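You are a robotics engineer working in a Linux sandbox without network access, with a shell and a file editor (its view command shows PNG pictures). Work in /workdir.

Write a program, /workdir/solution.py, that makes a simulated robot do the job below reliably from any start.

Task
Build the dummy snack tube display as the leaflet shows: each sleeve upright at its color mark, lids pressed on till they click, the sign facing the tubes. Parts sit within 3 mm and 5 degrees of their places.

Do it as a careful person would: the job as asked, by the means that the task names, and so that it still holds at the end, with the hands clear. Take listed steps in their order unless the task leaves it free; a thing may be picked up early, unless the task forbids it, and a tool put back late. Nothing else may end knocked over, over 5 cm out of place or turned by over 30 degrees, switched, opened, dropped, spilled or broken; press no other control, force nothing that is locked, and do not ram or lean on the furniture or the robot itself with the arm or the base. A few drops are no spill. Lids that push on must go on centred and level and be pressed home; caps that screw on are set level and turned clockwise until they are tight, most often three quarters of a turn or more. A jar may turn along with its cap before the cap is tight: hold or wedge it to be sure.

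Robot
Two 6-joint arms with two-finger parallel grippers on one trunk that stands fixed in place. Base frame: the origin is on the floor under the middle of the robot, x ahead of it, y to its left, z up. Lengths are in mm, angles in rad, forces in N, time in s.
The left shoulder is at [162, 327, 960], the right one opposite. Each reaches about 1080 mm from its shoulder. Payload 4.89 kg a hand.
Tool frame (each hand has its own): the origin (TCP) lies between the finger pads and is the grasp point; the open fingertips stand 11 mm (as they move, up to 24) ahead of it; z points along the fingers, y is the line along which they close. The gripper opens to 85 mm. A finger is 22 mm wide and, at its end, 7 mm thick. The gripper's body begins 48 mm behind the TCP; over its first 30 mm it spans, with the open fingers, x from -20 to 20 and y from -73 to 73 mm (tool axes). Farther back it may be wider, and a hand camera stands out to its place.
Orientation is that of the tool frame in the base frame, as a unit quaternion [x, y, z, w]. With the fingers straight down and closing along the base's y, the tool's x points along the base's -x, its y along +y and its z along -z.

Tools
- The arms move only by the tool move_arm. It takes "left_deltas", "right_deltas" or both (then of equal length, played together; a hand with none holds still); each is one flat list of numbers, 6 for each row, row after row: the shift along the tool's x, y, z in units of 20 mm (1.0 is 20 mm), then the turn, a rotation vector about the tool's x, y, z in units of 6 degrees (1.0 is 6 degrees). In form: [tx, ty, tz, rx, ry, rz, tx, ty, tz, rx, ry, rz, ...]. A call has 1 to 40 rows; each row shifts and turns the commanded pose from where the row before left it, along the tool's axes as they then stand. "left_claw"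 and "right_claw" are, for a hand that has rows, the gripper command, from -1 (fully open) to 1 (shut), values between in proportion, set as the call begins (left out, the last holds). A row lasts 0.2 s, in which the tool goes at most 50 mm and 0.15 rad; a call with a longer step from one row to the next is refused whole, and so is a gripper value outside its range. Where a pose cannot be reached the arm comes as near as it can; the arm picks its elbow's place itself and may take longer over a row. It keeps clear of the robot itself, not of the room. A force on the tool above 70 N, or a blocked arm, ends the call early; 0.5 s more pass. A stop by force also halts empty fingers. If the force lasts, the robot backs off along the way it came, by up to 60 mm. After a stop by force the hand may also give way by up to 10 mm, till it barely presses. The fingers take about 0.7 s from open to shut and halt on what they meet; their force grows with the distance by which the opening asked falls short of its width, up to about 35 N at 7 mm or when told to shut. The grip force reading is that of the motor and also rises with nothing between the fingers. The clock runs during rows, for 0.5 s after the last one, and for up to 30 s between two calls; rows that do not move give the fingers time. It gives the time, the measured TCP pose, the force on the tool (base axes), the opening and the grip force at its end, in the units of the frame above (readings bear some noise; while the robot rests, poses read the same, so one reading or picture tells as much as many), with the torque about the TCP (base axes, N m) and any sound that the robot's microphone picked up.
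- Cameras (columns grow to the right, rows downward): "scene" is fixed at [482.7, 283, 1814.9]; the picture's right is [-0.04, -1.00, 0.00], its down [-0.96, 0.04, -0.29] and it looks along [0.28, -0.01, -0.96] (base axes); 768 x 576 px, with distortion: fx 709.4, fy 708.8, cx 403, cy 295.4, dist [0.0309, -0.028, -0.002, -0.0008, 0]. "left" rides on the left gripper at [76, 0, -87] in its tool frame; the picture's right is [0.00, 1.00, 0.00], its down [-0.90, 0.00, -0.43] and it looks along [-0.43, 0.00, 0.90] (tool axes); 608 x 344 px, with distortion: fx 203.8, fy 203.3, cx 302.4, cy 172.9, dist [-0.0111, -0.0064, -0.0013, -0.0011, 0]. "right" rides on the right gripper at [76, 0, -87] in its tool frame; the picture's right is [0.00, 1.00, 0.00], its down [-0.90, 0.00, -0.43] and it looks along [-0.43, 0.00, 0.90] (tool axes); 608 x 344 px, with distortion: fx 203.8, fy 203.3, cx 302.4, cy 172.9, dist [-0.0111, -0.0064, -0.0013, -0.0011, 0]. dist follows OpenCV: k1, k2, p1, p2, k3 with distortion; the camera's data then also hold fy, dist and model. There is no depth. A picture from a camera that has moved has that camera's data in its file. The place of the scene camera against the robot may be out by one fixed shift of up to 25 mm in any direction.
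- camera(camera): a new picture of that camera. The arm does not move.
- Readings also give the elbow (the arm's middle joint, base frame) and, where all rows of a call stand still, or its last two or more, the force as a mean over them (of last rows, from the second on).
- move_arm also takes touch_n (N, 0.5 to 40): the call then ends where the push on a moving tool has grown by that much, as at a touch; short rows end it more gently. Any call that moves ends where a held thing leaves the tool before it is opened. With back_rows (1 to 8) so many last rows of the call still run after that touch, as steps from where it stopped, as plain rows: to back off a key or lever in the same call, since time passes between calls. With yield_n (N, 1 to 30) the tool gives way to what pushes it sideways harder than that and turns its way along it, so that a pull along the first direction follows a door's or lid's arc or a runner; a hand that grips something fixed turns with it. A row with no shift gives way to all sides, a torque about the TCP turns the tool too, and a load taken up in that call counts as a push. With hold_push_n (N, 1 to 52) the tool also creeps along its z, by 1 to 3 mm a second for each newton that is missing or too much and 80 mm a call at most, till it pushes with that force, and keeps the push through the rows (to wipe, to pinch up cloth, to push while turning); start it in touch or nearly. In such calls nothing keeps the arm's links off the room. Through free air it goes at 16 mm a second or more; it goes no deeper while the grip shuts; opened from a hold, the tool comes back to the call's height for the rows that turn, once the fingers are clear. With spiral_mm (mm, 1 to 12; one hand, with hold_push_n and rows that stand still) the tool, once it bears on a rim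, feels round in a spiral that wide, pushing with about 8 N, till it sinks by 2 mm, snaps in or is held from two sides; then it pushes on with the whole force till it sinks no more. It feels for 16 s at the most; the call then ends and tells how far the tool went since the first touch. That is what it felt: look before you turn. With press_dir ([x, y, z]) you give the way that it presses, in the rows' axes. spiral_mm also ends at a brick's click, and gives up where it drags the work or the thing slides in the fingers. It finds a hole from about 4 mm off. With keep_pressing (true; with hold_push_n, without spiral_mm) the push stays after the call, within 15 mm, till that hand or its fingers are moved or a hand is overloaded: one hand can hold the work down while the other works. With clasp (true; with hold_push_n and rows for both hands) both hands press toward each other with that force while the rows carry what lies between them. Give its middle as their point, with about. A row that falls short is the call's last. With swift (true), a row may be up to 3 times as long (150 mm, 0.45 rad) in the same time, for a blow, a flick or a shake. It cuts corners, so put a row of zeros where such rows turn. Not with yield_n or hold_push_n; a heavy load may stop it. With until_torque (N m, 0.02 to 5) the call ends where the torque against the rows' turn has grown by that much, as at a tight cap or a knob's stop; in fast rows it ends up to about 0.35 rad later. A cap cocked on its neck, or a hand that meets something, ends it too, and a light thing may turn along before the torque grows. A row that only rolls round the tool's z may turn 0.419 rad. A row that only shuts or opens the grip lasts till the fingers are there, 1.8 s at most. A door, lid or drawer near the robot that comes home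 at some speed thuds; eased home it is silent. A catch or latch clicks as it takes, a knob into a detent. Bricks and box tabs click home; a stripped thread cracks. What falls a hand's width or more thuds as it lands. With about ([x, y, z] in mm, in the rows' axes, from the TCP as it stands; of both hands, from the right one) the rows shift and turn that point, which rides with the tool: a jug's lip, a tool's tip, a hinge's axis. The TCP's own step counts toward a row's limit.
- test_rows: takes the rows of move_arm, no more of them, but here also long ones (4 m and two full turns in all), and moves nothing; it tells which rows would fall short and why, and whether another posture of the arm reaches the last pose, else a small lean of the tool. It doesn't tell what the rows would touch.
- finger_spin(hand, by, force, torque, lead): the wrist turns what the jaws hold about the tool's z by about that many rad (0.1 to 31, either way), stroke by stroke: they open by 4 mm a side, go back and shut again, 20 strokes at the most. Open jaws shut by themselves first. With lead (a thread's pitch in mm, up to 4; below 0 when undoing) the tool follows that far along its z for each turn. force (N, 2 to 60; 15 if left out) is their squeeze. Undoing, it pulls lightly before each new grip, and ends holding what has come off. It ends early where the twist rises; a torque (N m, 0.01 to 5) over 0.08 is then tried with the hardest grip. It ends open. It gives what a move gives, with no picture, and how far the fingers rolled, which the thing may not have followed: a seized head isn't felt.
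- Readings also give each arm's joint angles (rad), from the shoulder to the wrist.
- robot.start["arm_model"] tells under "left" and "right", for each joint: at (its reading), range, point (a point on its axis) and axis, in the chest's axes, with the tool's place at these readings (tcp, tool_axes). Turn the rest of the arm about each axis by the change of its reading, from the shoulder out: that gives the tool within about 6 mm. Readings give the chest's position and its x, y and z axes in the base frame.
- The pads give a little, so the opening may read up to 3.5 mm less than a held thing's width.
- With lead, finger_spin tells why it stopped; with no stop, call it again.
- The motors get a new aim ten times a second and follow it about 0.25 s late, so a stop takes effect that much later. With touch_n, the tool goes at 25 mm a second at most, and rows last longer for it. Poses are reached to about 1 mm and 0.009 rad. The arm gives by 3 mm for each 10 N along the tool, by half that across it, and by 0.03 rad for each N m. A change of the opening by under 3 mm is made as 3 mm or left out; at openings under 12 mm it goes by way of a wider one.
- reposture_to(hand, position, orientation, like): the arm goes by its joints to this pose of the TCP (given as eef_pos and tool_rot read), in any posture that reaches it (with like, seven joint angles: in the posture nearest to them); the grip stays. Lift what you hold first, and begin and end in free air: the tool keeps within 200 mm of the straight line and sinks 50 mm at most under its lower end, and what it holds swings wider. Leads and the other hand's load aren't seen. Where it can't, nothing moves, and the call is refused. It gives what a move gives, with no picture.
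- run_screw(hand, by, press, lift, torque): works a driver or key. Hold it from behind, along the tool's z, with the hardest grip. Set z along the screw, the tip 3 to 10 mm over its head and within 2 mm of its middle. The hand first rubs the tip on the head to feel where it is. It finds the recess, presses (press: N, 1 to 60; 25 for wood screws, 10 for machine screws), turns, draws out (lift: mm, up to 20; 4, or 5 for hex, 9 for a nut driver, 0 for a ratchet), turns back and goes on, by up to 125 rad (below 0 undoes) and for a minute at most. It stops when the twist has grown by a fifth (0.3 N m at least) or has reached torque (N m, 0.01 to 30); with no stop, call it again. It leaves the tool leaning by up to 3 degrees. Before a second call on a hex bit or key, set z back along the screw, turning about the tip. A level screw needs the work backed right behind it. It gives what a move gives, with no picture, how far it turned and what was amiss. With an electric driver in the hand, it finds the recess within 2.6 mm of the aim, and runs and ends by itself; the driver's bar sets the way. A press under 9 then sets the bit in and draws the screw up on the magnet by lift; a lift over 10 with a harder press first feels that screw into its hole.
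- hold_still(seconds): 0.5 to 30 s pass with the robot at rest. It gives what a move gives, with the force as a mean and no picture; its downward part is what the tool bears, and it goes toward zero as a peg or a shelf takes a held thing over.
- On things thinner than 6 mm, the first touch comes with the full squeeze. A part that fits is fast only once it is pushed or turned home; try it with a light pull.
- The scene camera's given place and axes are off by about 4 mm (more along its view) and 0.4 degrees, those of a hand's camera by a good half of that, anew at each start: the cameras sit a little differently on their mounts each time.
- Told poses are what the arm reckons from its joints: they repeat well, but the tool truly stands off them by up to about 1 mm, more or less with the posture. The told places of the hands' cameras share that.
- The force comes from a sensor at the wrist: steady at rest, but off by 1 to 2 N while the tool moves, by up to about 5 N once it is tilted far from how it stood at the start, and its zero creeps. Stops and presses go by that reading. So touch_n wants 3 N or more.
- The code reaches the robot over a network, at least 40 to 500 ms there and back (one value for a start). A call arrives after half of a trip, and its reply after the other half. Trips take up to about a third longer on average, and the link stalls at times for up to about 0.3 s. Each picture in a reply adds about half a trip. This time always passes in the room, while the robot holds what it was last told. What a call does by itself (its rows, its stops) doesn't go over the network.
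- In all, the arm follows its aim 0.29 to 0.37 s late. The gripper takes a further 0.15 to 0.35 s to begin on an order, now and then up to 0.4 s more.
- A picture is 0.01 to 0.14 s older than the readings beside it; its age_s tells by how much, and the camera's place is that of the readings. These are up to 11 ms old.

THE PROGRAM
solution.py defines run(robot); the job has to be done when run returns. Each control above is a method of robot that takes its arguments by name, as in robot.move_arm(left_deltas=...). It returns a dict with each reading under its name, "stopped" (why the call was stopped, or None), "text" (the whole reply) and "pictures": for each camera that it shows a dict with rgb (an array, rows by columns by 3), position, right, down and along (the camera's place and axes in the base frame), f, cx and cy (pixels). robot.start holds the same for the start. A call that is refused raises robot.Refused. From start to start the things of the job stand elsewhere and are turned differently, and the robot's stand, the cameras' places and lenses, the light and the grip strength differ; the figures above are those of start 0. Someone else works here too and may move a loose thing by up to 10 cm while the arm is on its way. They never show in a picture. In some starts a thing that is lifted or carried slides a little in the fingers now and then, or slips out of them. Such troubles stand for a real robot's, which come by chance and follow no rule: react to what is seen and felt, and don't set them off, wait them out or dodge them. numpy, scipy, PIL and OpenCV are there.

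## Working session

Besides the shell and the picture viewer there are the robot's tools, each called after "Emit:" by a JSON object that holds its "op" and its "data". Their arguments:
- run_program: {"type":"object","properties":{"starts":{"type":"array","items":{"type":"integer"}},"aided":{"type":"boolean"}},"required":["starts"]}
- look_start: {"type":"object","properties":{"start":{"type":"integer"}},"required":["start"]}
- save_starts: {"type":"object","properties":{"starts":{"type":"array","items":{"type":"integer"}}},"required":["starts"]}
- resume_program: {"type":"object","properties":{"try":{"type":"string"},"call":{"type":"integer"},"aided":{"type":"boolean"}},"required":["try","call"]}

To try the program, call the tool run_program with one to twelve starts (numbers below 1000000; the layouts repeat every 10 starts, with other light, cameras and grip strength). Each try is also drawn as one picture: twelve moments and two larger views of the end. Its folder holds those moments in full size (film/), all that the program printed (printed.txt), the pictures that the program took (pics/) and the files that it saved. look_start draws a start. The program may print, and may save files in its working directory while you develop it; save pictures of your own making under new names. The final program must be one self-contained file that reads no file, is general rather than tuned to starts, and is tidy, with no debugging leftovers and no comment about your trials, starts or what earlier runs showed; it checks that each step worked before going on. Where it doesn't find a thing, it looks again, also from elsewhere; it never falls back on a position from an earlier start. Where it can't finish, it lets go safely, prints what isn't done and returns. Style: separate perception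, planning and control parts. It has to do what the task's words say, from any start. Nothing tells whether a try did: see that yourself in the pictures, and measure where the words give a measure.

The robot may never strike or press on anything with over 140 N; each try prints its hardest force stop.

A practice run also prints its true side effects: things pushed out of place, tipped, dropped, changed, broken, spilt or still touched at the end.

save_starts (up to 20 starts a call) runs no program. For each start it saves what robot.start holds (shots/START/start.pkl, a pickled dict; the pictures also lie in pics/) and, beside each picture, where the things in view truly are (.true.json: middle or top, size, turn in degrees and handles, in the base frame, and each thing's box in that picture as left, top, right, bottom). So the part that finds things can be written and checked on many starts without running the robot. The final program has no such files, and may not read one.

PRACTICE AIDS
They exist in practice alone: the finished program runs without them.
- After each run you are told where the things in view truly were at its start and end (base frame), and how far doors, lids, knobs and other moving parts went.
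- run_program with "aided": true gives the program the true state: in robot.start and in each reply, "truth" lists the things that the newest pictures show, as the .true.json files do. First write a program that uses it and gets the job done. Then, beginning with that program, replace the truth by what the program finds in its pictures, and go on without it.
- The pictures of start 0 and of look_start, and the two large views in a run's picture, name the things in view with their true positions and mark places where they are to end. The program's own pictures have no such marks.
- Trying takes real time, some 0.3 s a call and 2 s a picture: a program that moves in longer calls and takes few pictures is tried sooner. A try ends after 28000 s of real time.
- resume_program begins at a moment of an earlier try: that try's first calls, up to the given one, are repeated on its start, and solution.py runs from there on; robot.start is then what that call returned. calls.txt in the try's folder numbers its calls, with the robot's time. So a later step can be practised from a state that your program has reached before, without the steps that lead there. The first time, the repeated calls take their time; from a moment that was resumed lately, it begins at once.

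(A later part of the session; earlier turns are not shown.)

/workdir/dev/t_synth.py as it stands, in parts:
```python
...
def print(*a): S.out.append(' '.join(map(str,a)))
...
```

```bash
cd /workdir; cmp solution.py dev/cand_072.txt && cmp solution.py runs/072_start139/solution.py && echo "same as tested"; (cd dev; python3 lint.py); grep -n -i "open(\|truth\|pickle\|imwrite\|start 1\|debug" solution.py; grep -n "^SLOT_Y\|SLOT_Y =\|POCKET" solution.py | head -5
python3 - <<'E'
import numpy as np
# start: stand(x,y,yaw), green, pink, blue, sign(x,y,yaw), weights, lids
D={130:((809,293,-88),(792,379),(795,292),(799,205),(854,295,-88),[(799,205),(792,379),(795,292)],[(792,379),(795,292),(799,205)]),
131:((766,323,139),(840,278),(775,333),(710,391),(737,290,139),[(840,277),(775,333),(710,390)],[(710,390),(775,333),(840,278)]),
132:((820,306,-90),(807,393),(806,306),(806,220),(865,306,-90),[(807,306),(807,393),(806,219)],[(806,220),(806,306),(807,393)]),
133:((851,446,-91),(838,533),(838,446),(836,359),(896,445,-91),[(837,447),(838,533),(836,359)],[(838,533),(838,446),(836,359)]),
134:((848,307,-68),(801,381),(835,302),(868,221),(889,323,-68),[(868,221),(835,301),(801,381)],[(835,302),(801,381),(868,221)]),
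135:((824,327,148),(905,294),(831,339),(758,385),(801,289,148),[(758,385),(832,340),(905,294)],[(758,385),(831,339),(905,294)]),
136:((811,315,-96),(807,402),(799,316),(789,229),(856,310,-96),[(807,402),(798,316),(789,230)],[(807,402),(789,229),(799,316)]),
137:((849,-453,-98),(848,-366),(835,-452),(823,-537),(893,-460,-98),[(823,-537),(836,-452),(848,-365)],[(823,-537),(835,-452),(848,-366)]),
138:((752,-418,-133),(800,-345),(741,-409),(683,-471),(785,-449,-133),[(801,-345),(742,-409),(683,-472)],[(683,-471),(741,-409),(800,-345)]),
139:((845,324,18),(767,283),(849,310),(932,338),(831,366,18),[(850,310),(932,338),(768,283)],[(932,338),(849,310),(767,283)])}
for k,(s,g,p,b,sg,w,l) in D.items():
    a=np.radians(s[2]); R=np.array([[np.cos(a),-np.sin(a)],[np.sin(a),np.cos(a)]]); f=lambda q:(np.array(q[:2])-s[:2])@R
    P=np.array([[-86.5,-13.5],[0,-13.5],[86.5,-13.5]])
    print(k,[f(q).round(1).tolist() for q in (g,p,b,sg)],'worst weight/lid',round(max(np.linalg.norm(P-f(q),axis=1).min() for q in w+l),1))
E
```

```text
same as tested
long way 43
2979 lines; over 120: 0 max 120
30:POCKET_X, POCKET_Y, POCKET_DEPTH = (-87.0, 0.0, 87.0), -14.0, 5.0
57:    "weight": Shape(27.0, 29.0, 22.0, 12.0, 22.0, 0.0, POCKET_DEPTH),
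564:        for x in POCKET_X:
893:        return self.stand.frame.to_world([POCKET_X[index], POCKET_Y, STAND_HEIGHT - POCKET_DEPTH])
1087:        sunk = (np.maximum(self.ground_under(points, 4.0)[:, 2] - POCKET_DEPTH, self.table_z) - points[:, 2]).max()
130 [[-86.5, -14.0], [0.5, -14.0], [87.6, -13.1], [-0.4, 45.0]] worst weight/lid 1.2
131 [[-85.4, -14.6], [-0.2, -13.5], [86.9, -14.6], [0.2, 43.9]] worst weight/lid 1.6
132 [[-87.0, -13.0], [-0.0, -14.0], [86.0, -14.0], [0.0, 45.0]] worst weight/lid 0.7
133 [[-86.8, -14.5], [0.2, -13.0], [87.2, -13.5], [0.2, 45.0]] worst weight/lid 1.0
134 [[-86.2, -15.9], [-0.2, -13.9], [87.2, -13.7], [0.5, 44.0]] worst weight/lid 2.4
135 [[-86.2, -14.9], [0.4, -13.9], [86.7, -14.2], [-0.6, 44.4]] worst weight/lid 1.8
136 [[-86.1, -13.1], [0.3, -12.0], [87.8, -12.9], [0.3, 45.3]] worst weight/lid 1.5
137 [[-86.0, -13.1], [1.0, -14.0], [86.8, -14.1], [0.8, 44.5]] worst weight/lid 1.1
138 [[-86.1, -14.7], [0.9, -14.2], [85.8, -14.3], [0.2, 45.3]] worst weight/lid 1.2
139 [[-86.9, -14.9], [-0.5, -14.6], [87.1, -13.6], [-0.3, 44.3]] worst weight/lid 1.8
```

View /workdir/runs/072_start139/film.png

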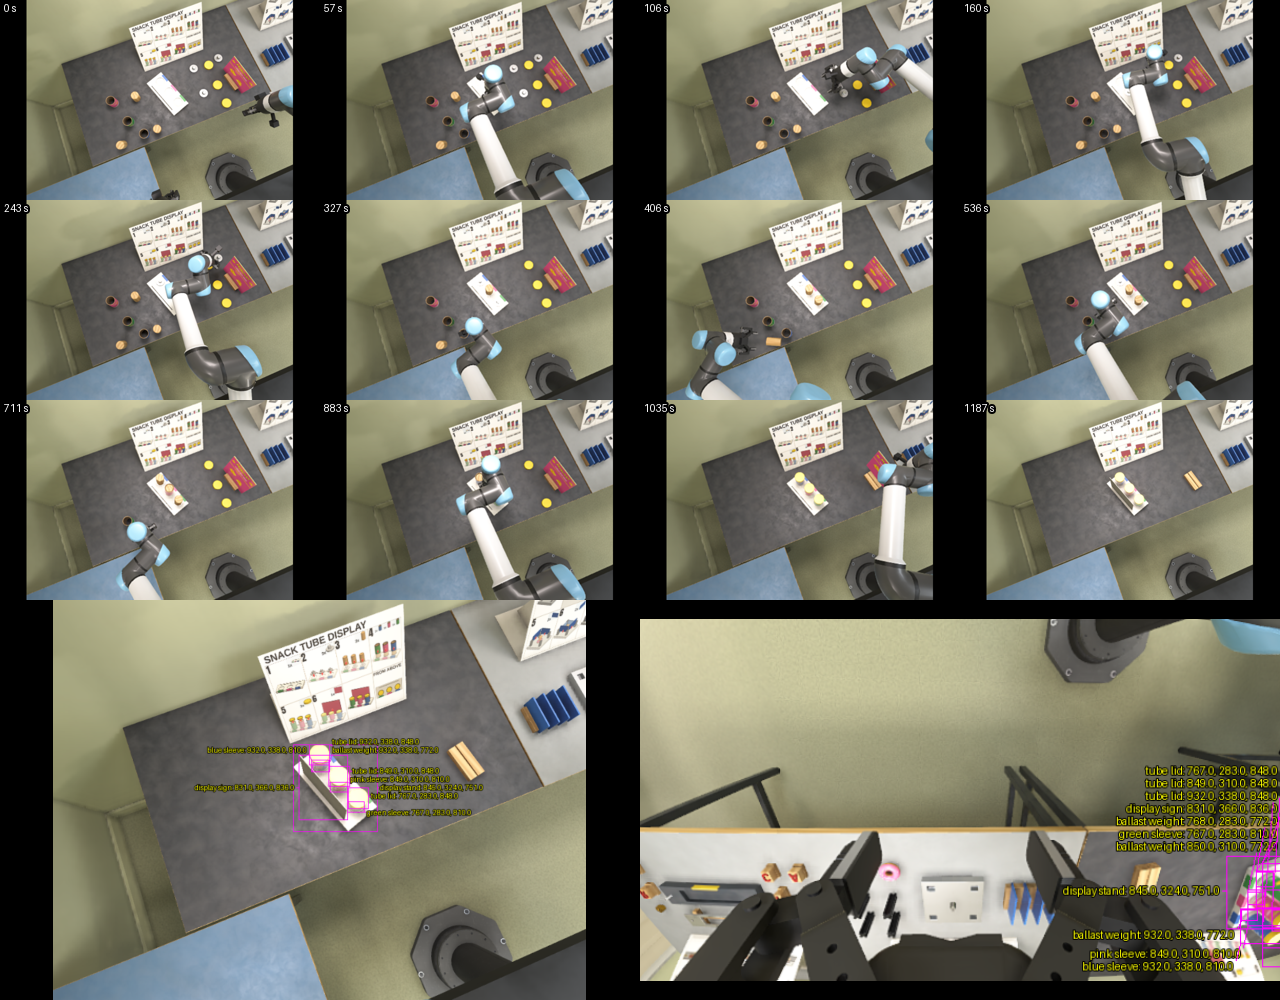

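View /workdir/runs/072_start138/film.png

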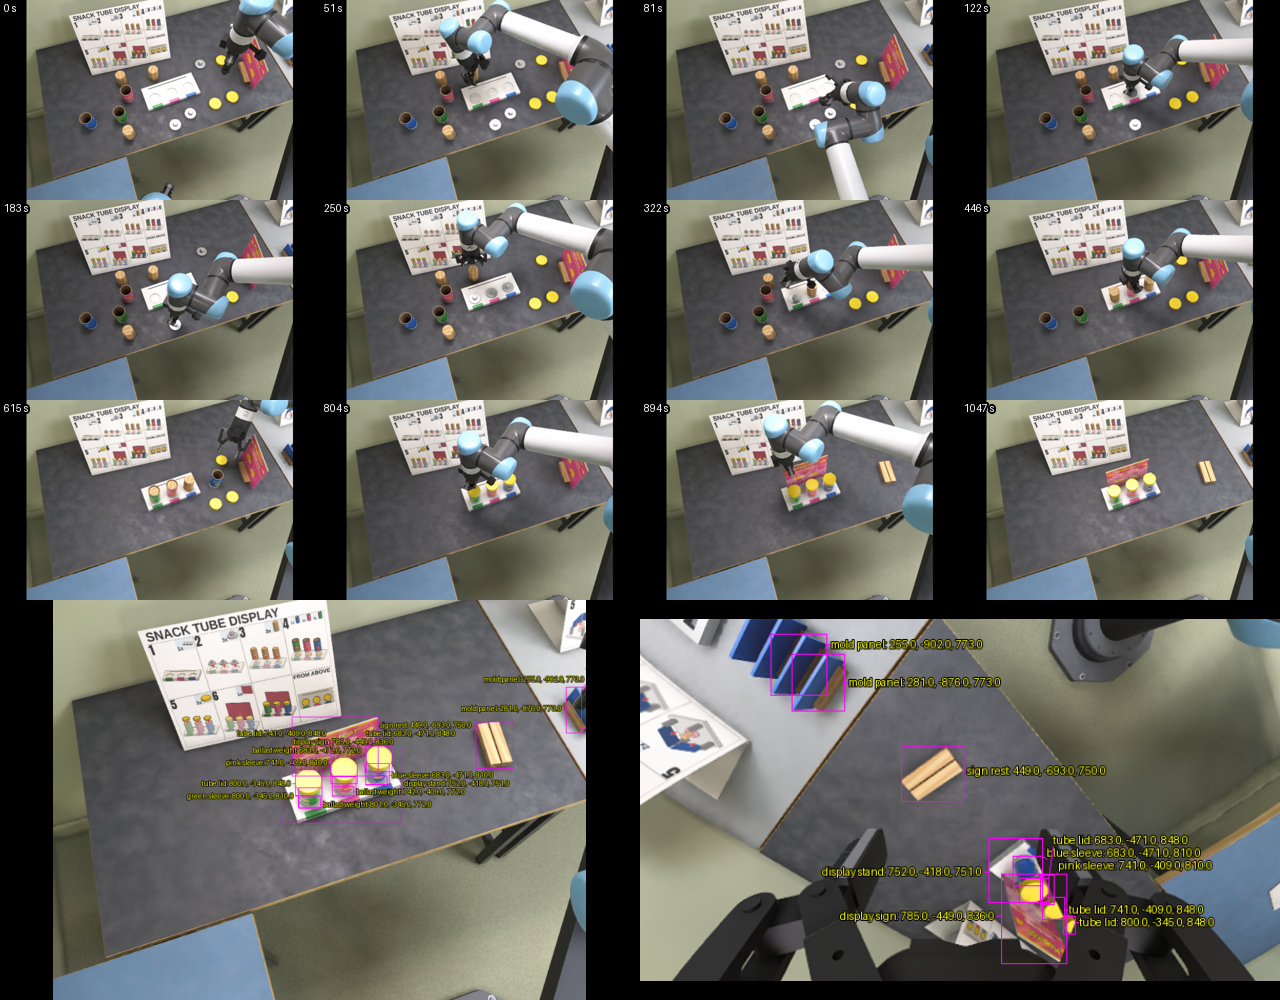

